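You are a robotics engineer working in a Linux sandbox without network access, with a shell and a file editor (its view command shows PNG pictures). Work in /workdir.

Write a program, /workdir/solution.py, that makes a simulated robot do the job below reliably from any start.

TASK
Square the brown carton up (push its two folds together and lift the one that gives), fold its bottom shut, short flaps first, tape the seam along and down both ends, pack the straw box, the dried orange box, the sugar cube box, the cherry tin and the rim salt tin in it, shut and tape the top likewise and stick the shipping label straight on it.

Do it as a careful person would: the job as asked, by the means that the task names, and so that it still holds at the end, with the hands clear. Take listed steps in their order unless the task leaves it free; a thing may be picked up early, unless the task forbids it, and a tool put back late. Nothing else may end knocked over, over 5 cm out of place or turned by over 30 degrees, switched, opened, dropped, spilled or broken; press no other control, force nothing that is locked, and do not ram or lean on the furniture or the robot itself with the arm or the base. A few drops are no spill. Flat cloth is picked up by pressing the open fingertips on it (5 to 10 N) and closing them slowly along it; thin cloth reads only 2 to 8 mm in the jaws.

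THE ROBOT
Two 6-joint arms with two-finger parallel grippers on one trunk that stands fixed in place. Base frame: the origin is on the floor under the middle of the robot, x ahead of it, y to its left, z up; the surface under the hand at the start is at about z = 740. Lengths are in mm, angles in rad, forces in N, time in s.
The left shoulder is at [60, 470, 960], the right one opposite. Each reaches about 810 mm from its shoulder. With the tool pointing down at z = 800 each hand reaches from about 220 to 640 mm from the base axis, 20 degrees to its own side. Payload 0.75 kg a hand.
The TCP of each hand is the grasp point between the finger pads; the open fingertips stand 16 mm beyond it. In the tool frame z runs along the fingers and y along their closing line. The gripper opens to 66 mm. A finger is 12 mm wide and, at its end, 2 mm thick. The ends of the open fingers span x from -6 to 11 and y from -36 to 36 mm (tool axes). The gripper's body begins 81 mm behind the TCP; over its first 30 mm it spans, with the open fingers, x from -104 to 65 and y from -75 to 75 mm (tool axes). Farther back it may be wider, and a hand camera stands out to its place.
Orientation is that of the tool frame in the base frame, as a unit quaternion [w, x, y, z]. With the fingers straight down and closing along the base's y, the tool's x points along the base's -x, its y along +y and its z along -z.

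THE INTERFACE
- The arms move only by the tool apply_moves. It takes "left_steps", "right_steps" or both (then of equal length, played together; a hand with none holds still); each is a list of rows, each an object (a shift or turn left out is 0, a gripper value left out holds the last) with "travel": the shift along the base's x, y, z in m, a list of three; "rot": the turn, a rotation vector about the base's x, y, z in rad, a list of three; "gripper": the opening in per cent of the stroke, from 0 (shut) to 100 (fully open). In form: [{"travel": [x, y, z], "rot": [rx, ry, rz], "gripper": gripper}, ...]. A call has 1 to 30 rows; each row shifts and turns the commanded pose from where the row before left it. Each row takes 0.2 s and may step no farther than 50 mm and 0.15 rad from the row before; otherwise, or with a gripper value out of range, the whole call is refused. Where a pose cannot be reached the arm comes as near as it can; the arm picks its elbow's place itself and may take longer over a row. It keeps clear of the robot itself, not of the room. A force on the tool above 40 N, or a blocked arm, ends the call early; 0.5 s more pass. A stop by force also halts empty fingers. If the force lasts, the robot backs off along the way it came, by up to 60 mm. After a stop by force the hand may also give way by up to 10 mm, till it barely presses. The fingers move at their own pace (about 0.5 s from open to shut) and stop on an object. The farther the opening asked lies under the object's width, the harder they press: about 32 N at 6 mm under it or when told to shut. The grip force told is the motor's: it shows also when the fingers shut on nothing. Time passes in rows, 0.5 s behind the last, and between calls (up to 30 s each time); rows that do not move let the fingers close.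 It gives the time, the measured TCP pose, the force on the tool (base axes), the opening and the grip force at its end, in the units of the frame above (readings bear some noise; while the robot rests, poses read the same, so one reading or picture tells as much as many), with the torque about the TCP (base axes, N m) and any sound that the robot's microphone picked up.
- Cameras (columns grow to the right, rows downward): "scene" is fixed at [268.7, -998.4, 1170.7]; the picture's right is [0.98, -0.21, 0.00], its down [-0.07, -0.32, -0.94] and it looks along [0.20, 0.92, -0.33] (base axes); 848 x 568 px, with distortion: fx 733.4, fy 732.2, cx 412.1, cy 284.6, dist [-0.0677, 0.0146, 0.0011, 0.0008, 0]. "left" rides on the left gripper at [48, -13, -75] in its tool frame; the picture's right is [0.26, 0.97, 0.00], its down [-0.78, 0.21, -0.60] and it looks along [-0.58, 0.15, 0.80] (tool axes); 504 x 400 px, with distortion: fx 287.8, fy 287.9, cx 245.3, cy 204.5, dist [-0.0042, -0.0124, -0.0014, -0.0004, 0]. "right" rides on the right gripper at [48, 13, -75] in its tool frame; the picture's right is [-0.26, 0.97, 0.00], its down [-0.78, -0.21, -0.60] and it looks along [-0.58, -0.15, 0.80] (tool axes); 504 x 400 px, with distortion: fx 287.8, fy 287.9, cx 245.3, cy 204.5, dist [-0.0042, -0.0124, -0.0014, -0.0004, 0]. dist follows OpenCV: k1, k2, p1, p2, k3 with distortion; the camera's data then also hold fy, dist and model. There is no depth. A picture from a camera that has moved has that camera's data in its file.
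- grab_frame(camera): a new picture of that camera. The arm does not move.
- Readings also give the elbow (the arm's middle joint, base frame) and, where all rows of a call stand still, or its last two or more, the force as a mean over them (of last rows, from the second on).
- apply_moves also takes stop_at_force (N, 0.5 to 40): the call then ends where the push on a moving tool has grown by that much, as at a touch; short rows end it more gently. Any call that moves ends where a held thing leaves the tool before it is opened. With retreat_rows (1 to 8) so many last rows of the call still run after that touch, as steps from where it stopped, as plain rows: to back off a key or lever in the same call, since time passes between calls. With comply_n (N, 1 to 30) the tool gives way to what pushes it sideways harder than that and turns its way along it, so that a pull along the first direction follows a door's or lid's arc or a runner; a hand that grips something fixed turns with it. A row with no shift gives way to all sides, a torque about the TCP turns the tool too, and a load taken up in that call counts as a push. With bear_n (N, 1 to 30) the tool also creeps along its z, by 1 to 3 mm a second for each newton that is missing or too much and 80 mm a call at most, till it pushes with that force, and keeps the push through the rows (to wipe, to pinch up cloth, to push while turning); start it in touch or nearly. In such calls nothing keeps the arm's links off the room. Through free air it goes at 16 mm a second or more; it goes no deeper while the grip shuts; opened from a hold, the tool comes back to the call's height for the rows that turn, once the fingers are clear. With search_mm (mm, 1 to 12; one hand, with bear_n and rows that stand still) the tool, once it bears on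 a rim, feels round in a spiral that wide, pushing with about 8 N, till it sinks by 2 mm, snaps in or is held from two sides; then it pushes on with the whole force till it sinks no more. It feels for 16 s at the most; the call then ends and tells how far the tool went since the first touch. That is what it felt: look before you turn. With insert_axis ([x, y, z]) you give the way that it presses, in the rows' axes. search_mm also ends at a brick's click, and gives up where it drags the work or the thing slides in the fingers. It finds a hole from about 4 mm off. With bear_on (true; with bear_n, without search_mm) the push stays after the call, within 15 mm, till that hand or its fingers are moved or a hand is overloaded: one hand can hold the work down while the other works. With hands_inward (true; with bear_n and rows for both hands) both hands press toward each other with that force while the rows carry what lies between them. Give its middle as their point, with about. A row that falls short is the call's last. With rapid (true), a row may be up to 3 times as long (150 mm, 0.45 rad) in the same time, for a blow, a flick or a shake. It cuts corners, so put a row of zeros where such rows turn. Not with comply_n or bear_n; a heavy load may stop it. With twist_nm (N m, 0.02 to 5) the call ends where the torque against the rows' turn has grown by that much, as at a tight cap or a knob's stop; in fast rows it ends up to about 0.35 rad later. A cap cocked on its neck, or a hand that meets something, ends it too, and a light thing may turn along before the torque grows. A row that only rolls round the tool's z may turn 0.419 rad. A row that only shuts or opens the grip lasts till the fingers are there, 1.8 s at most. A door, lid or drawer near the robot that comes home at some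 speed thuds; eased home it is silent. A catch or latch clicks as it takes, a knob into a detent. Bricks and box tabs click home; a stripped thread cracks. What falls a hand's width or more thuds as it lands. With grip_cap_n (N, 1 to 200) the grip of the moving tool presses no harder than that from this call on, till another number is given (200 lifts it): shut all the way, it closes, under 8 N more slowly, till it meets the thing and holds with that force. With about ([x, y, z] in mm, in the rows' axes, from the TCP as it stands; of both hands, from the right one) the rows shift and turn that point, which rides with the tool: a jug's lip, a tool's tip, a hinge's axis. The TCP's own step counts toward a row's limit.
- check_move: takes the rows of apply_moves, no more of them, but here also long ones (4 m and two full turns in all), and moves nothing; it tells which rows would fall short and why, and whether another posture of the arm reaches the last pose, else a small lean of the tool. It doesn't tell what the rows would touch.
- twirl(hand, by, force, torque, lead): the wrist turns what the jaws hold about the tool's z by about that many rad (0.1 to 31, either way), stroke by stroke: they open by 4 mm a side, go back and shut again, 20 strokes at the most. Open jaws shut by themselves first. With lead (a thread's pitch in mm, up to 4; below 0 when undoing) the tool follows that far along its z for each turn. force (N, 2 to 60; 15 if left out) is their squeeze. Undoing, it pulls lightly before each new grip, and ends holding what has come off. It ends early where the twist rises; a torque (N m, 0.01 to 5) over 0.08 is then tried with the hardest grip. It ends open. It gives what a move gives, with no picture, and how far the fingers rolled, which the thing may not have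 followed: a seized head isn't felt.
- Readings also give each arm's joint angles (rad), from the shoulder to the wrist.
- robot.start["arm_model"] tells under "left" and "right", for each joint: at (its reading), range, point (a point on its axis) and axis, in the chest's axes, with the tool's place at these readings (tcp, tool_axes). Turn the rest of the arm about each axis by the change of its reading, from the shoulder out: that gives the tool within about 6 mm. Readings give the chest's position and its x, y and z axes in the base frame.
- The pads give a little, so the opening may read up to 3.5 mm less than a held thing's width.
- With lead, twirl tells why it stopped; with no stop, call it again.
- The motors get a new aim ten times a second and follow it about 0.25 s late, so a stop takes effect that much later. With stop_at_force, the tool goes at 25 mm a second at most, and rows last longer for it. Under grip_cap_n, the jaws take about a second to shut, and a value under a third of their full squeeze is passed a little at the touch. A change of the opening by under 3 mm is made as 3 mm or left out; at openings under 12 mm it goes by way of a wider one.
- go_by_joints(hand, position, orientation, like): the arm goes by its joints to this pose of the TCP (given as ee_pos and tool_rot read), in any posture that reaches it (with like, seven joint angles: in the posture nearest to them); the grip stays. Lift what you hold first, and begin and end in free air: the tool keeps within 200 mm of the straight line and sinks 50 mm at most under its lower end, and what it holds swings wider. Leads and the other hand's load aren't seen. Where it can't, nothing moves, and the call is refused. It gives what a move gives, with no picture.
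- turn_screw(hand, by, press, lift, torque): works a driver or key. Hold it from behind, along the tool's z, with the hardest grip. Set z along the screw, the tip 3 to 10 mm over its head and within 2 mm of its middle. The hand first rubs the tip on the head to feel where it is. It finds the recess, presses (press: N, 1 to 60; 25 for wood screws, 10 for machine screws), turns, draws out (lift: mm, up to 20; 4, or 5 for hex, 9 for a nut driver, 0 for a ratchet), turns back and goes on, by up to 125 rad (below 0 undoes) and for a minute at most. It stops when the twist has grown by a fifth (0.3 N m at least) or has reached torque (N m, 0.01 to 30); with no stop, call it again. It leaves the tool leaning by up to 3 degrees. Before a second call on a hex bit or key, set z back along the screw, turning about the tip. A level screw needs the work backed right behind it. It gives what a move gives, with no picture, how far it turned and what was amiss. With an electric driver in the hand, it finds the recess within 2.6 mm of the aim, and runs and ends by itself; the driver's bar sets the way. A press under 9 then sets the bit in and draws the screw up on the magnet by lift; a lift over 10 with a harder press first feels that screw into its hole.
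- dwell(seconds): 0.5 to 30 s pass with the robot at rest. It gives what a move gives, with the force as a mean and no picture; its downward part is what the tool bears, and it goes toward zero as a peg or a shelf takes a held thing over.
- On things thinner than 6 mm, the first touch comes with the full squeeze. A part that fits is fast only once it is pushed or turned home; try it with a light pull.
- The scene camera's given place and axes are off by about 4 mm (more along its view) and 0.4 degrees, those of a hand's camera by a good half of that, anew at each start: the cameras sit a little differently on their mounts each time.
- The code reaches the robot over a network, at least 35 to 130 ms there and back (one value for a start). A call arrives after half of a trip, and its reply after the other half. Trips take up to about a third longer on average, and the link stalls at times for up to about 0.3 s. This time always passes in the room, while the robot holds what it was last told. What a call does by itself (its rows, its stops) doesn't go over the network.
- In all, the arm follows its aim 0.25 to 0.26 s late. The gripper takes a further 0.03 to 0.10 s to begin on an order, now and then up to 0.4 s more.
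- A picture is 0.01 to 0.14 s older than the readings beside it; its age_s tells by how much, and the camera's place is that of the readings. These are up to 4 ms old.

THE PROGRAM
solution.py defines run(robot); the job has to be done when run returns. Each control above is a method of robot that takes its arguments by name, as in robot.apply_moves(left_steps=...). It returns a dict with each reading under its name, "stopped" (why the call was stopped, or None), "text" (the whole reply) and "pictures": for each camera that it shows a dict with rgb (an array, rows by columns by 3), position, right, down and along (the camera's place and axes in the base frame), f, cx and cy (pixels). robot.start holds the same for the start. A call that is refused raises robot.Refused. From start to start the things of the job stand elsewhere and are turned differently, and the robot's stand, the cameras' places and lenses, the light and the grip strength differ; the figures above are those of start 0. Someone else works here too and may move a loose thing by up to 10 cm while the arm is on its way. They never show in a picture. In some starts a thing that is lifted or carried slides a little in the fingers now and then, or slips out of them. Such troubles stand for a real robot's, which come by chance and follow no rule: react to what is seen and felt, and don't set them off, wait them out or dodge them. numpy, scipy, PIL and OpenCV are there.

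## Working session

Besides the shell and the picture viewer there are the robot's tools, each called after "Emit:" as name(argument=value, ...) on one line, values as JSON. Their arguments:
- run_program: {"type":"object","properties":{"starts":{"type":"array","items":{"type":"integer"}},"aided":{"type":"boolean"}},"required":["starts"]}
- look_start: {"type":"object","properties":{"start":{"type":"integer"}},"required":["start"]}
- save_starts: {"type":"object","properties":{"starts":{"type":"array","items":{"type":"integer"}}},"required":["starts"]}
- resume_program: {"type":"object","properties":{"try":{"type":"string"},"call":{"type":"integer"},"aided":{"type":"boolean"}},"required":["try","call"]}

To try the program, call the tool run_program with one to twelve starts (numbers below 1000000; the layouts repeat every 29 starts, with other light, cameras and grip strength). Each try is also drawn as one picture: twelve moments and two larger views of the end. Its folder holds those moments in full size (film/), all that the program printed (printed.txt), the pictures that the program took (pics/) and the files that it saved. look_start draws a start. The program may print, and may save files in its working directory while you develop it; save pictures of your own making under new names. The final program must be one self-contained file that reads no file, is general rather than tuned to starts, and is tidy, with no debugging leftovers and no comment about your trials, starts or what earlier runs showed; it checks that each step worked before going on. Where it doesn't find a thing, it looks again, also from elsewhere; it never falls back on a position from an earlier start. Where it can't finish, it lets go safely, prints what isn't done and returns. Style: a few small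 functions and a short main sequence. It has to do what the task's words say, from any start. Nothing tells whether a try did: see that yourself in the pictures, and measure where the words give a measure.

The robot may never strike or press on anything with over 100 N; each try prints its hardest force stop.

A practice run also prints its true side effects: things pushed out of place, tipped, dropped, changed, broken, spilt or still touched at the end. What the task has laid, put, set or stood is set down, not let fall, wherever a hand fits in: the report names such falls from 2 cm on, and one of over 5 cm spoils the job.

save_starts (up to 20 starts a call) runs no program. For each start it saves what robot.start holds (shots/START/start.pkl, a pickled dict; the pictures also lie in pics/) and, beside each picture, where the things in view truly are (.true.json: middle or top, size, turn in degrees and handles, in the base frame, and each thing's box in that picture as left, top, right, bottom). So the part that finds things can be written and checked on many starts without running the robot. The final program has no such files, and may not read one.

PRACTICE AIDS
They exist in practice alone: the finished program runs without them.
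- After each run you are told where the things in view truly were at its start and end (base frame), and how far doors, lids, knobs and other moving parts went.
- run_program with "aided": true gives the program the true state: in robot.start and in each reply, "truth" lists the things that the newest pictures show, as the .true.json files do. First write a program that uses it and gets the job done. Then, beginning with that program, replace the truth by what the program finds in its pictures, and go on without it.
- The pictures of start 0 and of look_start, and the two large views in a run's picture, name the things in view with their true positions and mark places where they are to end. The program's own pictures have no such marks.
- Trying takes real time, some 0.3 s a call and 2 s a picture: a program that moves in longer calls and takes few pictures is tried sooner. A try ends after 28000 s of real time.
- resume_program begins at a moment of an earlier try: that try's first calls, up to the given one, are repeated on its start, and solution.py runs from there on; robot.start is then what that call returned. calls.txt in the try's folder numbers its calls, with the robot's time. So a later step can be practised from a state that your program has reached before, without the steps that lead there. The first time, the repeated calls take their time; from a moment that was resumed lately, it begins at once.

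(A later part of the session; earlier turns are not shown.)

```bash
cd /workdir && cat job.py && cat dev.py gun.py
```

```text
from steps import *
from contextlib import suppress


# ---------------------------------------------------------------- sharing out the table

class Bench:
    """The things on the table, and the places where the carton has its short flaps folded, is taped and is packed."""

    def __init__(self, rig):
        self.flat, views = persist(3, lambda attempt: survey(rig), lambda: park(rig, *rig.arms))
        self.items, self.gun, self.label = all_items(), tape_gun(), shipping_label()
        views += [look_at(rig, arm, *at) for arm, at in ((rig.left, (450, 380)), (rig.right, (500, -430)))]
        for thing in (*self.items, self.gun, self.label):
            if not thing.find(views[-2:]) and not thing.find(views):
                seek(rig, thing)
        self.gun_home = self.gun.pose
        self.plan(rig)

    def plan(self, rig):
        corners = [apply(self.flat, block(0 * Z, (274, 410, 0)))] + [apply(item.pose, item.parts[0]) for item in self.items]
        self.sure = cv2.convexHull(np.vstack(corners)[:, :2].astype(np.float32))
        self.packed, self.carton = [], None
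        x = np.clip(410, self.flat[0, 3] - 60, self.flat[0, 3] + 40)

        def off_gun(place):
            return min(20, clearance(footprint(place), self.gun.solids()))

        self.short = max(((x, y, 3) for y in (-30, -10, 10)), key=off_gun)
        self.taping = max(((x - back, y, 60) for y in (-70, -55, -45, -35) for back in (0, 20, 35)), key=off_gun)
        places = [(x + more, 470 - np.sqrt(565 ** 2 - (x + more - 60) ** 2), heading)
                  for more in (0, -20, 20, 40) for heading in (85, 75, 100)]
        self.packing = min(places, key=lambda place: sum(self.hinders(rig.left, item, item.pose, place) for item in self.items))

    def solids(self, item, *more):
        """The table, and all else that a hand has to keep clear of while it takes this item."""
        others = [thing for thing in (*self.items, self.gun) if thing is not item and thing not in self.packed]
        return [(pose((500, 0, TABLE - 56)), (900, 2000, 100)), *more, *(solid for thing in others for solid in thing.solids())]

    def hinders(self, arm, item, at, packing):
        """True if an item there is in the carton's way, or cannot be packed from there."""
        stops = [standing(*place, 0) for place in (self.short, self.taping, packing, self.short)]
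        passage = [upright_solid(between(a, b, t)) for a, b in zip(stops, stops[1:]) for t in (0, 0.33, 0.67)]
        passage += [(self.flat @ pose(Y * 230), (50, 50, 100))] * (self.carton is None)
        return (clearance(item.rim(at), passage) < 8
                or best_grip(arm, item, at, packing_grips(item), self.solids(item, upright_solid(stops[2])))[0] < 0.08)


def footprint(place):
    return apply(standing(*place, 30), lattice((-124, -89, 0), (124, 89, 0), 15))


def packing_grips(item):
    return [pose(axes=turn(Z, yaw)) @ item_grip(item, item.slot[2]) for yaw in yaws(item)]


def any_grips(item):
    """Grips from the plainest to the farthest reaching. A box that is taken askew turns square in the fingers."""
    end, askew = item.size[0] / 2 - 18, 0.9 * (STROKE - item.size[1]) + 10
    extras = [(0, 0)] + [(along, yaw) for yaw in (0, askew, -askew) for along in (end, -end)] * (not item.round)
    return [pose(X * along, turn(Z, yaw + more)) @ item_grip(item, pitch, tilt) for tilt in (0, 18, -18) for along, more in extras
            for pitch in (0, 20, -20, 35, -35, 50, -50) for yaw in yaws(item)]


def best_grip(arm, item, at, grips, solids):
    """The first grip that leaves ample room, or else the roomiest, and that room: below 0 there is none."""
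    best = -2, None
    for grip in grips:
        way = lifting(arm, at @ grip)
        room = ease(arm, way)
        if room > best[0]:
            best = max(best, (min(room, clearance(swept(arm, item, way), solids) / 40), grip), key=lambda option: option[0])
        if best[0] > 0.18:
            break
    return best


def free_spot(arm, bench, item, grip, obstacle):
    """Where the table is sure to be, the item is no longer in the way, and the hand can set it down."""
    solids = bench.solids(item, (obstacle[0], np.add(obstacle[1], (20, 20, 0))))
    spots = sorted(((x, y) for x in range(240, 660, 20) for y in range(100, 600, 20)
                    if cv2.pointPolygonTest(bench.sure, (x, y), True) > item.size[1] / 4),
                   key=lambda spot: np.hypot(spot[0] - bench.flat[0, 3], spot[1] - 300))
    for margin in (25, 12):
        for at in (on_table(*spot, heading) for spot in spots for heading in range(0, 360, 30)):
            if (clearance(item.rim(at), solids[1:]) > margin and best_grip(arm, item, at, [grip], solids)[0] > 0.1
                    and not bench.hinders(arm, item, at, bench.packing)):
                return at
    raise Failed(f"there is no room for the {item.name}")


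# ---------------------------------------------------------------- moving the items

def withdraw(rig, *arms):
    """Let go, lift the hands straight off and park them."""
    for arm in arms:
        rig.resync(arm)
        with suppress(Failed):
            rig.grip(arm, min(STROKE, rig.width(arm) + 14), grip_cap_n=200)
            rig.go(arm, *(higher(arm, arm.goal, max(0, 1010 - arm.goal[2, 3]) * share) for share in (0.3, 1)))
    park(rig, *arms)


def pick_up(rig, arm, item, choose):
    """Take the item with the grip that choose() finds for the place where it lies. Returns that grip."""
    for _ in range(4):
        grip, expected = choose(), item.pose
        way = lifting(arm, item.pose @ grip)
        above(rig, {arm: way[-1]}, 0, {arm: STROKE})
        rig.go(arm, way[0], speed=180)
        found = item.find([rig.look(arm)]); rig.item(item, 'seen')
        if not found:
            rig.go(arm, way[-1], speed=180)
            seek(rig, item, True)
        if np.all(np.less(gap(expected, item.pose), (12, 0.2))):
            break
        rig.go(arm, higher(arm, arm.goal, 90), speed=180)
    way = lifting(arm, item.pose @ grip)
    if not found:
        above(rig, {arm: way[-1]}, 0, {arm: STROKE})
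    rig.go(arm, way[0], way[1], grip=STROKE if grip[1, 1] ** 2 < 0.95 and not item.round else opening(item))
    rig.settle(arm)
    rig.go(arm, way[2], speed=60)
    rig.settle(arm, within=2.5)
    rig.grip(arm, 0, grip_cap_n=12); rig.item(item, 'gripped', arm, grip)
    if abs(rig.width(arm) - item.size[1] - 2) > 9:
        raise Failed(f"the fingers missed the {item.name}")
    rig.go(arm, shifted(way[2], Z * 10), speed=50)
    rig.go(arm, *way[3:], grip_cap_n=200); rig.item(item, 'lifted', arm, grip)
    return grip


def set_down(rig, arm, item, way):
    """Follow the way to its end, let go there and come back."""
    above(rig, {arm: way[0]}, 0)
    rig.go(arm, way[1])
    rig.settle(arm, within=2)
    rig.go(arm, *way[2:-1], speed=90)
    rig.settle(arm); rig.item(item, 'over', arm)
    rig.go(arm, way[-1], speed=50); rig.item(item, 'down', arm)
    rig.grip(arm, rig.width(arm) + 14)
    rig.go(arm, *way[-2::-1]); rig.item(item, 'left', arm)


def move_item(rig, bench, arm, item, obstacle, spot):
    def choose():
        room, grip = best_grip(arm, item, item.pose, any_grips(item), bench.solids(item, obstacle))
        if room < 0.03:
            raise Failed(f"the {item.name} is out of reach")
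        return grip

    grip = pick_up(rig, arm, item, choose)
    target = spot(grip)
    way = lifting(arm, shifted(target @ grip, Z))
    set_down(rig, arm, item, [way[5], way[0], way[1], way[2]])
    item.pose, item.floor = target, target[2, 3] - TABLE
    seek(rig, item)


def recover_item(rig, item):
    withdraw(rig, *rig.arms)
    seek(rig, item, True); rig.item(item, 'seen'); print(item.size)


def clear_away(rig, bench, item, obstacle):
    """Move an item that hinders. What the left hand cannot reach, the right one passes it by way of the flat carton."""
    left, right = rig.arms
    if best_grip(left, item, item.pose, any_grips(item), bench.solids(item, obstacle))[0] < 0.08:
        middle = [on_table(bench.flat[0, 3], 0, heading, 11) for heading in range(0, 360, 30)]
        move_item(rig, bench, right, item, obstacle, lambda grip: max(middle, key=lambda at: min(
            ease(right, lifting(right, at @ grip)), best_grip(left, item, at, any_grips(item), [])[0])))
        park(rig, right)
    move_item(rig, bench, left, item, obstacle, lambda grip: free_spot(left, bench, item, grip, obstacle))


def pack(rig, bench, carton, item):
    arm, walls = rig.left, upright_solid(carton)

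    def choose():
        for _ in range(3):
            room, grip = best_grip(arm, item, item.pose, packing_grips(item), bench.solids(item, walls))
            if room > 0.03:
                return grip
            clear_away(rig, bench, item, walls)
        raise Failed(f"the {item.name} cannot be taken from where it lies")

    pick_up(rig, arm, item, choose)
    set_down(rig, arm, item, stowing(arm, carton, item))
    bench.packed.append(item)


# ---------------------------------------------------------------- the job

def make_room(rig, bench):
    def clear(item):
        if bench.hinders(rig.left, item, item.pose, bench.packing):
            clear_away(rig, bench, item, (bench.flat, (274, 410, 20)))

    for item in bench.items:
        persist(4, lambda attempt: clear(item), lambda: recover_item(rig, item))
    park(rig, *rig.arms); rig.mark('cleared')


def erect(rig, bench):
    carton, squares = bench.flat @ pose(Y * (LENGTH + WIDTH) / 2) @ lying(2), (2, 30)
    for attempt in range(5):
        carton, square, _ = locate(rig, carton, squares=squares); rig.where(carton, square)
        if square > 80:
            break
        first = square if square > 12 else 2
        try:
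            carton, squares = square_up(rig, carton, first, 21 + 2 * attempt), (92, 60, 30, 2)
        except Failed as trouble:
            print(f"Trying again, as {trouble}.")
            withdraw(rig, *rig.arms)
            squares = (2, 30, 60, 92)
    else:
        raise Failed("the carton could not be squared up")
    bench.carton = carton; rig.mark('square')
    bench.carton = standing(*bench.short, ON_FLAPS)
    stand_up(rig, carton, bench.carton); rig.mark('stood')


def bring(rig, bench, place, flaps):
    """Find the standing carton and slide it to this place. Returns the angles of its upper flaps."""
    goal = standing(*place, bench.carton[2, 3] - TABLE)
    for _ in range(3):
        bench.carton, square, flaps = locate(rig, bench.carton, flaps); rig.where(bench.carton, square, flaps)
        distance, angle = gap(bench.carton, goal)
        if distance < 15 and angle < 0.1:
            return flaps
        swivel(rig, bench.carton, goal)
        bench.carton = goal
    raise Failed("the carton could not be slid into place")


def close_end(rig, bench):
    bring(rig, bench, bench.short, (0, 0, 0, 0))
    fold_short_flaps(rig, bench.carton); rig.mark('short')
    bring(rig, bench, bench.taping, (0, 80, 0, 80)); rig.mark('swivelled')
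    fold_long_flaps(rig, bench.carton); rig.mark('long')
    bench.carton, square, flaps = locate(rig, bench.carton, (90, 90, 90, 90), [rig.right]); rig.where(bench.carton, square, flaps)
    seek(rig, bench.gun); rig.item(bench.gun, 'seen')
    way = take_gun(rig, shifted(bench.gun.pose, Z * 29))
    grip = gun_in_hand(rig); print('in hand', rig.dbg); rig.mark('gun')
    tape_seam(rig, bench.carton, grip)
    put_gun_back(rig, way)
    lift(rig, rig.left, 100)
    park(rig, *rig.arms); rig.mark('taped')


def turn_upright(rig, bench):
    start = locate(rig, bench.carton, (90, 90, 90, 90))[0]; rig.where(start)
    bench.carton = standing(*bench.packing, ON_BOTTOM)
    flip(rig, start, bench.carton); rig.mark('flipped')
    bring(rig, bench, bench.packing, (0, 0, 0, 0))
    park(rig, rig.right)
import pickle,sys,os
from core import *
np.set_printoptions(suppress=True,linewidth=200,precision=2)
class DevRig(Rig):
    n=0; verbose=True
    def __init__(s,robot):
        s.truth={}; s.mem={}; s.states={}; super().__init__(robot)
    def take(s,r):
        s.seen=[]
        for t in r.get('truth') or []: s.truth[t['name']]=t; s.seen.append(t['name'])
        return super().take(r)
    def call(s,control,**k):
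        r=super().call(control,**k); s.n+=1
        if control=='apply_moves':
            with open('load.pkl','ab') as f: pickle.dump([(a.name,a.q,a.true_joints(a.read),a.slack,s.force(a),np.array(r[a.name+'_wrist_torque'])) for a in s.arms],f)
        extra=[l for l in r['text'].split('\n') if not l.startswith(('stops so far','left_','right_','time_s','chest','left joints','right joints','pictures','truth'))]
        if extra and control!='grab_frame': print(f'  #{s.n} >>',extra)
        return r
    def show(s,tag='',*arms):
        for a in arms or s.arms:
            t,g=a.tool,a.goal
            print(f"#{s.n} {tag} {a.name[0]} p{np.round(t[:3,3]).astype(int)} e{np.round(t[:3,3]-g[:3,3],1)} er{np.round(np.degrees(rotvec(t[:3,:3]@g[:3,:3].T)),1)} F{np.round(s.force(a)).astype(int)} w{s.width(a)} q{np.round(a.read,1)}")
    def snap(s,cam='scene',tag=''):
        cam=getattr(cam,'name',cam)
        r=s.call('grab_frame',camera=cam); p=r['pictures'][cam]; name=f'p_{s.n:03d}{tag}_{cam}'
        cv2.imwrite(name+'.png',p['rgb'][:,:,::-1])
        pickle.dump(dict(pic=p,truth=r.get('truth'),r={k:v for k,v in s.reply.items() if k not in('pictures','truth')},arms=s.arms,tones=s.tones),open(name+'.pkl','wb'))
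        return p
    def look(s,arm=None,tag=''):
        name=arm.name if arm else 'scene'
        view=View(s.snap(name,tag),arm); s.tones.setdefault(name,view.balance(s.tones.get(name))); return view
    def angles(s,tag=''):
        import io,contextlib
        b=io.StringIO()
        with contextlib.redirect_stdout(b): s._angles('')
        l=b.getvalue().split(' ',1)[1].strip(); print(f'#{s.n} {tag}',l if l!=getattr(s,'_last','') else '='); s._last=l
    def _angles(s,tag=''):
        t=s.truth; c=t.get('brown carton',{}); i=t.get('brown carton inside',{})
        short=lambda k:''.join(w[0] if w not in('back','bottom') else {'back':'k','bottom':'B'}[w] for w in k.split()[2:]).replace('tf','T').replace('Bf','B')
        print(f'#{s.n} {tag}','front' ,c.get('centre') if 'brown carton' in s.seen else None,c.get('yaw'),c.get('tilt'),'in',i.get('top'),i.get('yaw'),' '.join(f"{short(k)}={t[k]['now']:.{1 if 'wall' in k else 0}f}" for k in sorted(s.seen) if 'now' in t[k] and 'carton' in k and abs(t[k]['now'])>.9 and 'back wall' not in k))
    def item(s,it,tag,arm=None,grip=None):
        t=s.truth.get({'tape gun':'red tape gun'}.get(it.name,it.name),{}); fresh='' if t.get('name') in s.seen else 'STALE'
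        out=f"#{s.n} {it.name[:6]} {tag} true {t.get('centre')} {t.get('yaw')} tilt {t.get('tilt')} {fresh}"
        if tag=='seen': out+=f" est {np.round(it.dbg[1],1)} score {it.dbg[0]:.2f} m {it.dbg[2]:.2f}"
        if arm: out+=f" w {s.width(arm)} e {np.round(arm.tool[:3,3]-arm.goal[:3,3],1)} F {np.round(s.force(arm))}"
        if grip is not None: out+=f" held {np.round(apply(arm.tool@inverse(grip),Z*it.size[2]/2),1)}"
        print(out)
    def where(s,C,square=0,flaps=()):
        print(f'#{s.n} located',np.round(C[:3,3],1),round(bearing(C[:3,0])-90,1),'sq',round(square,1),np.round(flaps),'m',round(s.dbg[1],2),end=' | '); s.angles()
    def mark(s,name):
        while name in s.states: name+='2'
        d={k:v for k,v in s.__dict__.items() if k not in('robot','reply','states')}
        s.states[name]=pickle.dumps(d); pickle.dump(s.states,open('marks.pkl','wb')); print(f'== mark {name} at call {s.n}')
    @classmethod
    def resume(cls,robot,run,name):
        s=cls.__new__(cls); s.states=pickle.load(open(f'/workdir/runs/{run}/marks.pkl','rb'))
        s.__dict__.update(pickle.loads(s.states[name])); s.robot=robot; s.heard=''
        s.states={k:s.states[k] for k in list(s.states)[:list(s.states).index(name)+1]}
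        for a in s.arms: a.adrift=getattr(a,'adrift',False); a.load=getattr(a,'load',np.zeros(3))
        s.take(robot.start); pickle.dump(s.states,open('marks.pkl','wb')); return s
DOWN=turn(Y,180)
def cal0(rig):
    rig.left.offset=np.radians([0.53,-0.1,0.1,-0.14,-2.0,0.3]); rig.left.mount=vec(3.8,1.4,-3.6,*np.radians([.19,-.43,0]))
    rig.right.offset=np.radians([1.48,0.0,-0.02,-3.08,-1.0,1.97]); rig.right.mount=vec(-1.9,-.2,2.5,*np.radians([-.25,-.15,0]))
    for a in rig.arms: rig.resync(a)
def viewpose(arm,eye,at,down):
    return pose(eye,axes_from(np.array(at,float)-eye,y=np.array(down,float)))@inverse(arm.camera)
def load(f):
    d=pickle.load(open(f,'rb')); cam=f.split('_')[-1][:-4]
    arm={'left':d['arms'][0],'right':d['arms'][1]}.get(cam); v=View(d['pic'],arm); v.d=d; v.balance(d.get('tones',{}).get(cam)); return v
def ortho(v,frame,ur,vr,s=3,grid=20,gamma=.55):
    """picture of the xy plane of frame; x to the right, y up"""
    u=np.arange(ur[0],ur[1],1/s); w=np.arange(vr[1],vr[0],-1/s); U,V=np.meshgrid(u,w)
    uv=v.project(apply(frame,np.stack([U,V,0*U],-1))).astype(np.float32)
    im=cv2.remap(v.rgb[:,:,::-1],uv[...,0],uv[...,1],cv2.INTER_CUBIC); im=np.clip(255*(im/255.)**gamma,0,255).astype(np.uint8); o=im.copy()
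    for a in range(int(np.ceil(ur[0]/grid))*grid,ur[1],grid):
        c=int((a-ur[0])*s); cv2.line(o,(c,0),(c,9999),(0,255,0),1); cv2.putText(im,str(a),(c+2,12),0,.4,(0,255,255),1)
    for a in range(int(np.ceil(vr[0]/grid))*grid,vr[1],grid):
        c=int((vr[1]-a)*s); cv2.line(o,(0,c),(9999,c),(0,255,0),1); cv2.putText(im,str(a),(2,c-2),0,.4,(0,255,255),1)
    return cv2.addWeighted(im,.75,o,.25,0)

def overlay(v,parts,colours=None,size=200,pad=14,reach=3):
    marks,at,n=outline(v,parts,spacing=4)
    if len(at)<5: return None
    c=(at.min(0)+at.max(0))/2; r=np.ptp(at,axis=0).max()/2+pad; s=size/2/r
    M=np.array([[s,0,size/2-s*c[0]],[0,s,size/2-s*c[1]]]); im=cv2.warpAffine(v.rgb[:,:,::-1],M,(size,size),flags=cv2.INTER_CUBIC)
    im=np.clip(255*(im/255.)**.7,0,255).astype(np.uint8); P=lambda p:tuple(np.round(M@np.r_[p,1]).astype(int).tolist())
    if colours:
        f,e=find_steps(*colours(v),at,n,reach)
        for p in e[f]: cv2.circle(im,P(p),1,(255,0,0),-1)
    for p in at: cv2.circle(im,P(p),0,(0,255,0),-1)
    return im
def sheet(ims,cols,name='/workdir/v/m.png'):
    ims=[i for i in ims if i is not None]; ims+=[ims[0]*0]*(-len(ims)%cols)
    cv2.imwrite(name,np.vstack([np.hstack(ims[k:k+cols]) for k in range(0,len(ims),cols)]))
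from dev import *
from steps import *
ROLLER=vec(142,-50,0)
def gun_at(roller,s,psi):
    u=-Z*cos(psi)-s*sin(psi); w=np.cross(Z,s)
    return pose(roller,axes_from(w,x=u))@pose(-ROLLER)
def gs(g,tag=''):
    t=g.truth['red tape gun']; R=g.right
    print(g.n,tag,'gun',t['centre'],t['yaw'],t['tilt'],'in hand',np.round(apply(inverse(R.tool),np.array([t['centre'],t['handles'][0]])+(4,-2,0))).tolist() if 'red tape gun' in g.seen else None,{k:g.truth[k] for k in g.seen if 'tape' in k and 'gun' not in k})
def held(g):
    T=g.truth['red tape gun']; p=apply(inverse(g.right.tool),np.array([T['centre'],T['handles'][0]])+(4,-2,0)); d=p[0]-p[1]
    beta=np.degrees(np.arctan2(d[2],d[0])); w=unit(np.cross(d,-Y)); u=turn(w,-np.degrees(np.arctan2(17,93.5)))@unit(d)
    return inverse(pose(p[0],np.column_stack([u,np.cross(w,u),w]))),beta
def dense(key,step=25):
    out=[key[0]]
    for a,b in zip(key,key[1:]):
        a,b=np.array(a,float),np.array(b,float); n=int(np.ceil(max(np.linalg.norm((b-a)[:2]),abs(b-a)[2]*3.3)/step))
        out+=[a+(b-a)*(i+1)/n for i in range(n)]
    return out
class Tp:
    def __init__(t,g,c,h):
        t.g,t.c,t.s=g,vec(*c),level(h+90); t.known=set(g.truth); t.H,_=held(g)
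    def P(t,a,z,psi,x=0): return gun_at(t.c+t.s*a+Z*z+np.cross(Z,t.s)*x,t.s,psi)@t.H
    def rip(t): return 'heard: rip' in t.g.reply['text']
    def rep(t,tag,ang=True):
        g=t.g; R=g.right; h,b=held(g); r=apply(R.tool@inverse(h),ROLLER)-t.c; F=g.force(R); u=(R.tool@inverse(h))[:3,0]
        print(f'#{g.n} {tag} beta {b:.0f} roller along {r@t.s:.0f} across {r@np.cross(Z,t.s):.0f} z {r[2]:.0f} psi {np.degrees(np.arctan2(-u@t.s,-u[2])):.0f} F {F@t.s:.0f} {F[2]:.0f}',{k:g.truth[k] for k in g.seen if k not in t.known} or '',end=' ')
        g.angles() if ang else print()
def _gun(g,tag=''):
    T=g.truth['red tape gun']; H,b=held(g); R=g.right
    print(f'#{g.n} {tag} gun',T['centre'],T['yaw'],T['tilt'],T['foot_top_z'][0],'grip at',np.round(H[:3,3],1),f'beta {b:.1f} w {g.width(R)} F',g.reply['right_gripper_force'],'e',np.round(R.tool[:3,3]-R.goal[:3,3]),np.round(R.read[3:],2),'' if 'red tape gun' in g.seen else 'STALE')
DevRig.gun=_gun
def true_gun(g):
    T=g.truth['red tape gun']; return pose(np.array(T['centre'])+(4,-2,0),turn(Z,T['yaw']))
def _tp(g,C,stage):
    R=g.right; h,b=held(g); G=inverse(C)@R.tool@inverse(h); r=apply(G,ROLLER); u=G[:3,0]; F=g.force(R)@C[:3,:3]
    e=(R.tool[:3,3]-R.goal[:3,3])@C[:3,:3]
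    print(f'#{g.n} to {np.round(stage).astype(int)} beta {b:.0f} roller {r[0]:.0f} {ON_BOTTOM-r[2]:.0f} across {r[1]:.0f} psi {np.degrees(np.arctan2(-u[0],-u[2])):.0f} F {F[0]:.0f} {F[2]:.0f} e {np.round(e)}',end=' '); g.angles()
DevRig.tp=_tp
```

```bash
cd /workdir && cat see.py && sed -n 350,380p core.py
```

```text
from core import *
from operator import methodcaller


# ---------------------------------------------------------------- the things on the table

class Thing:
    """Something that lies on the table: how it looks, the room that it takes and where it was last seen."""

    def __init__(self, name, parts, colours, headings, span, bulk=None, least=0.3):
        self.name, self.colours, self.span, self.bulk, self.least = name, colours, span, bulk, least
        self.shapes = [(np.array(parts), headings)]
        self.parts, self.headings = self.shapes[0]
        self.pose, self.floor = None, 0

    @property
    def size(self):
        return np.ptp(self.parts, axis=(0, 1))

    def solids(self):
        return [(self.pose @ pose(centre), size) for centre, size in self.bulk or [(Z * self.size[2] / 2, self.size)]]

    def rim(self, at):
        return apply(at, lattice(self.size * (-0.5, -0.5, 0.3), self.size * (0.5, 0.5, 0.3), 15))

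    def allowed(self, grid):
        """Where it may be: near its last place, or else within its span of y and short of the leaflet."""
        if self.pose is not None:
            return np.linalg.norm(grid - self.pose[:2, 3], axis=-1) < 140
        return (self.span[0] < grid[..., 1]) & (grid[..., 1] < self.span[1]) & (grid[..., 0] < self.span[2])

    def find(self, views, tumbled=False):
        """True if the pictures show it. Glare may hide its colour but for its edges, so its last place is tried too."""
        last = vec(0, 0, 0) if self.pose is None else vec(*self.pose[:2, 3], bearing(self.pose[:3, 0]))
        best = self.least, None, None
        self.dbg = 0, last, 0
        for parts, headings in self.shapes if tumbled else [(self.parts, self.headings)]:
            score, guess = search(views, parts, self.colours, headings, self.allowed)
            for start in [guess] * int(score > self.least - 0.05) + [last] * (self.pose is not None):
                place, matched = fit(layers(views, self.colours), lambda x: apply(on_table(*x, self.floor), parts),
                                     start, vec(30, 30, 30), (12, 6, 3, 3), 4)
                if matched > best[0]:
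                    best = matched, place, (parts, headings); self.dbg = score, place, matched
        _, place, shape = best
        if shape:
            self.parts, self.headings = shape
            self.pose = on_table(*place[:2], last[2] + (place[2] - last[2] + 90) % 180 - 90, self.floor)
        return shape is not None


class Item(Thing):
    """A box or a tin. Its slot tells where it goes, along and across the carton, and how the hand has to lean there."""

    def __init__(self, name, size, tint, slot):
        (length, width, height), headings = size, range(-90, 90, 10)
        if length == width:
            shapes = [(drum(0 * Z, width, height), [0]), (drum(0 * Z, width, height)[:, [0, 2, 1]], headings)]
        else:
            shapes = [(block(0 * Z, sides), headings) for sides in (size, (length, height, width), (width, height, length))]
        super().__init__(name, [], methodcaller("tinted", *tint), None, (-160, 720, 800))
        self.shapes = [(np.array([corners + Z * corners[:, 2].max()]), headings) for corners, headings in shapes]
        (self.parts, self.headings), self.slot = self.shapes[0], slot

    @property
    def round(self):
        return len(self.headings) == 1


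def all_items():
    return [Item("straw box", (140, 36, 26), (-0.62, 0.2), (-40, -40, 15)),
            Item("dried orange box", (85, 52, 34), (1.14, 0.03), (-68, 40, 28)),
            Item("sugar cube box", (70, 46, 30), (-0.36, -0.4), (18, 40, 0)),
            Item("cherry tin", (52, 52, 40), (0.91, -0.54), (87, 48, -26)),
            Item("rim salt tin", (54, 54, 28), (0, 0.46), (66, -42, -14))]


def red(view):
    inside = ramp(-view.green, 0.08, 0.22) * ramp(view.bright, 22, 35)
    return inside, (1 - inside) * ramp(view.bright, 45, 60)


GUN_PARTS = np.array([np.tile(block((-88, -17, 0), (129, 19.5, 35.5)), (8, 1)), drum(vec(36.5, 9.5, 0), 108, 48)])


def tape_gun():
    bulk = [((-88, -17, 24), (130, 20, 48)), ((36, 9, 29), (100, 100, 58)), ((115, -35, 29), (80, 56, 58))]
    handle, hub = GUN_PARTS[0] + Z * 29, drum(vec(36.5, 9.5, 55), 74, 3)
    return Thing("tape gun", [handle, hub], red, range(-50, 51, 5), (-560, -150, 700), bulk, 0.55)


def paper(view):
    white = ramp(view.warm, 0.0, -0.1) * ramp(np.abs(view.green), 0.2, 0.1) * ramp(view.bright, 70, 110)
    return white, 1 - white


LABEL = vec(114, 76, 0.2)


def shipping_label():
    return Thing("shipping label", [block(Z * 75, LABEL)], paper, range(-60, 61, 5), (-700, -250, 670), [((12, 0, 38), (138, 100, 76))])


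def aim_camera(arm, target, offsets):
    """Joint angles that show the target from the first of these offsets that the arm reaches."""
    for offset in offsets:
        for down in (X, turn(Z, -45 * arm.side) @ X, turn(Z, 45 * arm.side) @ X):
            tool = viewpoint(arm, target + offset, target, down)
            if ease(arm, [tool]) > 0.15:
                return arm.solve(tool, parked(arm))
    raise Failed(f"the {arm.name} camera cannot be aimed at {np.round(target)}")


def look_at(rig, arm, x, y):
    """A picture of this place on the table, from over the carton's height."""
    target = vec(x, y, TABLE)
    back = (arm.shoulder + X * 150 - target) * (1, 1, 0)
    rig.swing({arm: aim_camera(arm, target, [back * share + Z * 380 for share in np.arange(0.1, 1, 0.1)])}, {arm: STROKE})
    return rig.look(arm)


def seek(rig, thing, tumbled=False):
    """Look where the thing was last seen, then all over its side of the table."""
    arm = rig.left if thing.span[1] > 0 else rig.right
    views, last = [], thing.pose
    for by in [] if last is None else [(0, 0), (-70, 70), (-70, -70)]:
        views.append(look_at(rig, arm, *last[:2, 3] + by))
        if len(views) > tumbled and thing.find(views[-1 - tumbled:], tumbled):
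            return
    thing.pose, thing.floor = None, 0
    for x, y in (450, 330), (580, 150), (600, 450), (350, 520), (330, 200), (560, -50), (350, -50):
        views.append(look_at(rig, arm, x, y * arm.side))
        if thing.find(views[-1:]) or thing.find(views[-1:], True):
            return
    thing.pose = last
    raise Failed(f"the {thing.name} was not found")


def gun_in_hand(rig):
    """The pose of the hand on the gun, from the red handle and the amber roll as its camera sees them."""
    view = rig.look(rig.right)
    red, amber = ramp(-view.green, 0.12, 0.3), ramp(view.warm + view.green, 0.55, 0.9)

    def grip(x):
        return pose(x[:3], turn(Z, x[3]) @ turn(Y, -x[4]) @ turn(X, 180))

    x, matched = fit([(view, (red, 1 - red), slice(1)), (view, (amber, 1 - amber), slice(1, 2))],
                     lambda x: apply(view.tool @ inverse(grip(x)), GUN_PARTS),
                     vec(-51, -17, -3, 0, 46), vec(8, 1, 4, 1, 10), (30, 15, 8, 4, 4))
    rig.dbg = x, matched
    if matched < 0.2 or not 25 < x[4] < 62:
        raise Failed("the tape gun does not sit well in the hand")
    return grip(x)


def locate(rig, guess, upper=(0, 0, 0, 0), arms=None, squares=(90,)):
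    """Look at the carton. Returns its pose, the angle at its folds and those of the flaps at its z end."""
    lying, arms, views = guess[2, 1] > 0.5, arms or rig.arms, []
    lower = [90 * (guess[2, 3] < TABLE + 70 and not lying)] * 4

    def placed(x):
        height = TABLE + BOARD + WIDTH / 2 * sin(x[3]) if lying else guess[2, 3]
        return pose((*guess[:2, 3] + x[:2], height), turn(Z, x[2]) @ guess[:3, :3])

    def fitted(dx, dy, square):
        return fit(layers(views, View.cardboard), lambda x: apply(placed(x), carton_parts(x[3], lower, x[4:])),
                   vec(dx, dy, 0, square, *upper), vec(30, 30, 10, 10, 4, 4, 4, 4), (30, 15, 7, 3, 3), 9)

    for back, aside, lookers in (60, 230, arms), (130, 120, arms[-1:]), (-20, 290, arms):
        offsets = [vec(-back - more, aside + more, 330) for more in (0, 50, 100)]
        rig.swing({arm: aim_camera(arm, guess[:3, 3], offsets * vec(1, arm.side, 1)) for arm in lookers},
                  {arm: STROKE for arm in lookers})
        views += [rig.look(arm) for arm in lookers]
        if len(views) > 1:
            x, matched = fitted(0, 0, squares[0])
            if matched < 0.62:
                x, matched = max((fitted(dx, dy, square) for square in squares for dx in (-55, 0, 55) for dy in (-55, 0, 55)),
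                                 key=lambda result: result[1])
            rig.dbg = x, matched
            if matched > 0.5:
                return placed(x), x[3], x[4:]
    raise Failed("the carton was not found where it should be")


# ---------------------------------------------------------------- reach and room

def stretch(arm, tool):
    return np.linalg.norm(apply(tool, -Z * HAND) - arm.shoulder)


def ease(arm, poses):
    """How far (rad, or dm of reach) the arm stays from its limits on the way through these poses."""
    margin, last = 1, None
    for tool in poses:
        found = [q for q in arm.solutions(tool, 0) if q[4] > 0]
        if not found or last is not None and np.abs(found[0] - last).max() > 2:
            return -1
        last = found[0]
        margin = min(margin, (605 - stretch(arm, tool)) / 100, last[4] - 0.1,
                     *(last - arm.offset - LOW), *(HIGH - last + arm.offset))
    return margin


def easiest(arm, ways, enough=0.3):
    """The first of these lists of poses that the arm follows with ease, or else the easiest."""
    return max(ways, key=lambda poses: min(enough, ease(arm, poses)))


def higher(arm, tool, height):
    """So much higher, and nearer to the shoulder where the arm would not reach."""
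    out = apply(tool, -Z * HAND) + Z * height - arm.shoulder
    excess = np.linalg.norm(out[:2]) - np.sqrt(max(592 ** 2 - out[2] ** 2, 0))
    return shifted(tool, Z * height - unit(out * (1, 1, 0)) * max(excess, 0))


def lattice(low, high, spacing=25):
    axes = [np.linspace(a, b, int(np.ceil((b - a) / spacing)) + 1) for a, b in zip(low, high)]
    return np.stack(np.meshgrid(*axes), -1).reshape(-1, 3)


HAND_BODY = np.vstack([lattice((-22, -75, -105), (22, 75, -78), 30), lattice((45, -30, -97), (65, 30, -75), 30),
                       lattice((-104, -22, -135), (-60, 22, -97), 44), lattice((-30, -30, -225), (30, 30, -105), 60)])
FINGER = np.array([(x, y, z) for z, xs, thick in ((16, (-1.2, 8.6), 2), (5, (-4, 11), 7), (-6, (-7, 13), 12),
                                                  (-28, (-17, 20), 17), (-50, (-27, 27), 20)) for x in xs for y in (0, thick)])


def hand_at(tool, opening):
    finger = FINGER + Y * opening / 2
    return apply(tool, np.vstack([HAND_BODY, finger, finger * (1, -1, 1)]))


def clearance(points, solids):
    """The least distance from the points to the boxes, each a pose and a size; below 0 inside one."""
    least = 1000
    for centre, size in solids:
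        beyond = np.abs(apply(inverse(centre), points)) - np.divide(size, 2)
        least = min(least, (np.linalg.norm(np.maximum(beyond, 0), axis=-1) + np.minimum(beyond.max(-1), 0)).min())
    return least

    def balance(self, tone=None):
        """Make the colours relative to the table's; without a guess at its tone, find it beside the carton's."""
        grid = np.stack(np.meshgrid(np.arange(280, 660, 5.0), np.arange(-480, 520, 5.0), [TABLE]), -1).reshape(-1, 3)
        warm, green, bright = (self.sample(image, grid) for image in (self.warm, self.green, self.bright))
        lit = (bright > 60) & (np.abs(green) < 0.13)
        if tone is None:
            levels = np.arange(-0.2, 1.0, 0.01)
            table, card = ((np.abs(warm[lit, None] - levels - d) < 0.05).sum(0) for d in (0, CARD_WARMTH))
            tone = vec(levels[np.argmax(table * (card + 0.1 * lit.sum()))], 0.02)
        table = lit & (np.abs(warm - tone[0]) < 0.09)
        if table.sum() > 150:
            tone = vec(np.median(warm[table]), np.median(green[table]))
        self.warm, self.green = self.warm - tone[0], self.green - tone[1]
        return tone

    def cardboard(self):
        """How much each pixel looks like the carton, and how much like the table."""
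        plain = ramp(np.abs(self.green - 0.01), 0.17, 0.1)
        warm = ramp(self.warm, 0.02, CARD_WARMTH - 0.02)
        return (warm * plain * ramp(self.warm, 0.72, 0.58) * ramp(self.bright, 28, 42),
                (1 - warm) * ramp(self.bright, 45, 60))

    def tinted(self, warm, green):
        """How much each pixel has this colour, and how much another one."""
        share = (self.warm * warm + self.green * green) / (warm ** 2 + green ** 2)
        astray = np.abs(self.warm * green - self.green * warm) / (warm ** 2 + green ** 2)
        inside = ramp(share, 0.25, 0.65) * ramp(astray / np.maximum(share, 0.5), 0.5, 0.3) * ramp(self.bright, 18, 30)
        return inside, (1 - inside) * ramp(self.bright, 45, 60)

    def project(self, points, camera=None):
```

Emit:
resume_program(try="087_start12", call=124, aided=true)

```text
start 12: the program ran to its end; ended at 503 s after 162 calls; force stops 6, the hardest at 52 N; side effects: none; picture: runs/088_start12/film.png
truly, at the start (base frame, mm): brown carton middle [483.0, -50.0, 742.0], turned -105.0 degrees; straw box middle [305.0, 193.0, 753.0], turned -84.0 degrees; brown carton inside top [440.0, -38.0, 828.0], turned -105.0 degrees; dried orange box middle [647.0, 266.0, 757.0], turned 161.0 degrees; sugar cube box middle [479.0, 191.0, 755.0], turned 87.0 degrees; cherry tin middle [421.0, 322.0, 760.0], turned 55.0 degrees; rim salt tin middle [537.0, 365.0, 754.0], turned -148.0 degrees; shipping label middle [386.0, -570.0, 815.0], turned -115.0 degrees; brown carton front bottom flap middle [392.0, -26.0, 742.0], turned to 0.0 degrees (shut 90.0, open 0.0); brown carton back bottom flap middle [349.0, -190.0, 752.0], turned to 0.0 degrees (shut 90.0, open 0.0); brown carton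 left bottom flap middle [405.0, 7.0, 749.0], turned to 0.0 degrees (shut 90.0, open 0.0); brown carton right bottom flap middle [344.0, -225.0, 745.0], turned to -0.0 degrees (shut 90.0, open 0.0); brown carton back wall middle [440.0, -214.0, 752.0], turned to 178.0 degrees (shut 90.0, open 0.0); brown carton left wall middle [492.0, -16.0, 749.0], turned to 2.0 degrees (shut 90.0, open 0.0); brown carton front top flap middle [574.0, -74.0, 742.0], turned to 0.0 degrees (shut 90.0, open 0.0); brown carton left top flap middle [579.0, -39.0, 749.0], turned to 0.0 degrees (shut 90.0, open 0.0)
truly, at the end (base frame, mm): brown carton middle [438.0, -101.0, 742.0], turned -97.0 degrees; straw box middle [363.0, 261.0, 753.0], turned 120.0 degrees; brown carton inside top [393.0, -95.0, 828.0], turned -97.0 degrees; dried orange box middle [647.0, 266.0, 757.0], turned 161.0 degrees; sugar cube box middle [479.0, 191.0, 755.0], turned 87.0 degrees; cherry tin middle [421.0, 322.0, 760.0], turned 55.0 degrees; rim salt tin middle [537.0, 365.0, 754.0], turned -148.0 degrees; shipping label middle [386.0, -570.0, 815.0], turned -115.0 degrees; brown carton right wall middle [412.0, -304.0, 745.0], turned to 2.0 degrees (shut 90.0, open 0.0); brown carton back wall middle [416.0, -269.0, 752.0], turned to 178.0 degrees (shut 90.0, open 0.0); brown carton left wall middle [442.0, -66.0, 749.0], turned to 2.0 degrees (shut 90.0, open 0.0); brown carton right bottom flap middle [323.0, -293.0, 745.0], turned to 0.4 degrees (shut 90.0, open 0.0); brown carton back bottom flap middle [323.0, -258.0, 752.0], turned to -0.1 degrees (shut 90.0, open 0.0); brown carton left bottom flap middle [353.0, -55.0, 749.0], turned to -0.1 degrees (shut 90.0, open 0.0); brown carton left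 top flap middle [531.0, -77.0, 749.0], turned to 0.0 degrees (shut 90.0, open 0.0); brown carton back top flap middle [509.0, -281.0, 752.0], turned to -1.0 degrees (shut 90.0, open 0.0)
truly, parts that move: brown carton front bottom flap turns from 90 (shut) to 0 (open) degrees: 0 at the start, 0 to 0 on the way, 0 at the end; brown carton back bottom flap turns from 90 (shut) to 0 (open) degrees: 0 at the start, -0.1 to 0 on the way, -0.1 at the end; brown carton left bottom flap turns from 90 (shut) to 0 (open) degrees: 0 at the start, -0.1 to 0 on the way, -0.1 at the end; brown carton right bottom flap turns from 90 (shut) to 0 (open) degrees: -0 at the start, -0 to 0.4 on the way, 0.4 at the end; brown carton back wall turns from 90 (shut) to 0 (open) degrees: 178 at the start, 172.8 to 178 on the way, 178 at the end; brown carton left wall turns from 90 (shut) to 0 (open) degrees: 2 at the start, 2 to 7.2 on the way, 2 at the end; brown carton front top flap turns from 90 (shut) to 0 (open) degrees: 0 at the start, 0 to 0 on the way, 0 at the end; brown carton left top flap turns from 90 (shut) to 0 (open) degrees: 0 at the start, 0 to 0 on the way, 0 at the end
  #140 >> ['stopped in row 3 (right hand): the force on the tool passed its limit at 40 N (the readings are from after the stop); the commanded pose is now the measured one']
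(22, 'side', 5, 1) a move was cut short: stopped in row 3 (right hand): the for
  #155 >> ['stopped in row 1 (right hand): the force on the tool passed its limit at 40 N (the readings are from after the stop); the commanded pose is now the measured one']
(22, 'side', 10, 1) a move was cut short: stopped in row 1 (right hand): the for
  #169 >> ['stopped in row 1 (right hand): the force on the tool passed its limit at 52 N (the readings are from after the stop); the commanded pose is now the measured one']
(22, 'side', 15, 1) a move was cut short: stopped in row 1 (right hand): the for
#187 lean 22 side 22 z9 | z0 1.1 zr 9.0 | force 28 lw 2.0 Lpos [-31.3   1.1] FL [-9.  5.  6.] FR [-1. -1. -2.]
  #201 >> ['stopped in row 4 (right hand): the force on the tool passed its limit at 40 N (the readings are from after the stop); the commanded pose is now the measured one']
(22, 'inner', 12, 9.5) a move was cut short: stopped in row 4 (right hand): the for
#220 lean 22 inner 12 z8 | z0 0.8 zr 9.3 | force 10 lw 6.1 Lpos [13.3  1.2] FL [-1. 11. 16.] FR [ -2. -12.  -7.]
#236 lean 22 inner 12 z11 | z0 3.9 zr 10.5 | force 19 lw 7.2 Lpos [10.4  4. ] FL [ 0. 18. 13.] FR [ -3. -22.  -6.]
  #250 >> ['stopped in row 1 (right hand): the force on the tool passed its limit at 40 N (the readings are from after the stop); the commanded pose is now the measured one']
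(18, 'side', 5, 1) a move was cut short: stopped in row 1 (right hand): the for
  #262 >> ['stopped in row 1 (right hand): the force on the tool passed its limit at 40 N (the readings are from after the stop); the commanded pose is now the measured one']
(27, 'side', 5, 1) a move was cut short: stopped in row 1 (right hand): the for
#281 lean 18 inner 12 z9.5 | z0 1.0 zr 11.1 | force 10 lw 5.7 Lpos [9.4 1. ] FL [ 9.  1. 11.] FR [ -2. -15.  -6.]
```

```bash
cd /workdir && sed -n 1,200p runs/088_start12/calls.txt | cut -c1-110 | sed -n '124,200p'; cat ld.py
```

```text
124 251.6 s apply_moves
125 254.9 s apply_moves
126 255.0 s grab_frame
127 255.2 s grab_frame
128 258.9 s apply_moves
129 262.9 s apply_moves
130 264.4 s apply_moves
131 265.4 s apply_moves
132 266.4 s apply_moves
133 267.2 s apply_moves
134 268.2 s apply_moves
135 269.1 s apply_moves
136 269.9 s apply_moves
137 270.7 s apply_moves
138 272.0 s apply_moves
139 273.0 s apply_moves
140 274.2 s apply_moves
141 275.3 s apply_moves
142 278.3 s apply_moves
143 279.1 s apply_moves
144 282.1 s apply_moves
145 284.6 s go_by_joints
146 286.1 s go_by_joints
147 287.4 s apply_moves
148 291.4 s apply_moves
149 292.9 s apply_moves
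150 293.7 s apply_moves
151 294.5 s apply_moves
152 295.5 s apply_moves
153 296.6 s apply_moves
154 297.4 s apply_moves
155 298.4 s apply_moves
156 299.4 s apply_moves
157 302.4 s apply_moves
158 303.3 s apply_moves
159 306.3 s apply_moves
160 308.7 s go_by_joints
161 310.4 s go_by_joints
162 311.4 s apply_moves
163 315.5 s apply_moves
164 316.9 s apply_moves
165 317.9 s apply_moves
166 318.7 s apply_moves
167 319.6 s apply_moves
168 320.6 s apply_moves
169 321.6 s apply_moves
170 322.6 s apply_moves
171 325.6 s apply_moves
172 326.5 s apply_moves
173 329.5 s apply_moves
174 332.0 s go_by_joints
175 333.9 s go_by_joints
176 335.1 s apply_moves
177 340.1 s apply_moves
178 341.6 s apply_moves
179 342.5 s apply_moves
180 343.3 s apply_moves
181 344.1 s apply_moves
182 345.1 s apply_moves
183 345.9 s apply_moves
184 346.8 s apply_moves
185 347.6 s apply_moves
186 348.9 s apply_moves
187 349.9 s apply_moves
188 351.1 s apply_moves
189 352.7 s apply_moves
190 353.7 s apply_moves
191 354.7 s apply_moves
192 355.7 s apply_moves
193 356.8 s apply_moves
194 357.9 s apply_moves
195 358.9 s apply_moves
196 360.2 s apply_moves
197 361.5 s apply_moves
198 363.4 s apply_moves
199 368.5 s go_by_joints
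200 369.7 s apply_moves
from dev import *
def loads(run):
    out=[]; f=open(f'/workdir/runs/{run}/load.pkl','rb')
    while True:
        try: out.append(pickle.load(f))
        except EOFError: return out
if __name__=='__main__':
    run=sys.argv[1]; st=pickle.load(open(f'/workdir/runs/{run}/marks.pkl','rb')); d=pickle.loads(list(st.values())[-1]); arms=d['arms']
    calls=[l.split() for l in open(f'/workdir/runs/{run}/calls.txt') if 'apply_moves' in l]
    L=loads(run); calls=calls[-len(L):]
    for c,rec in zip(calls,L):
        n=int(c[0].rstrip(':.'))
        if int(sys.argv[2])<=n<=int(sys.argv[3]):
            s=f'#{n}'
            for a,(name,q,t,sl,F,M) in zip(arms,rec):
                G,T=a.forward(q),a.forward(t); s+=f' | tip {np.round(apply(T,(3.7,0,16)),1)} e {np.round(T[:3,3]-G[:3,3],1)} F {np.round(F)}'
            print(s)
```

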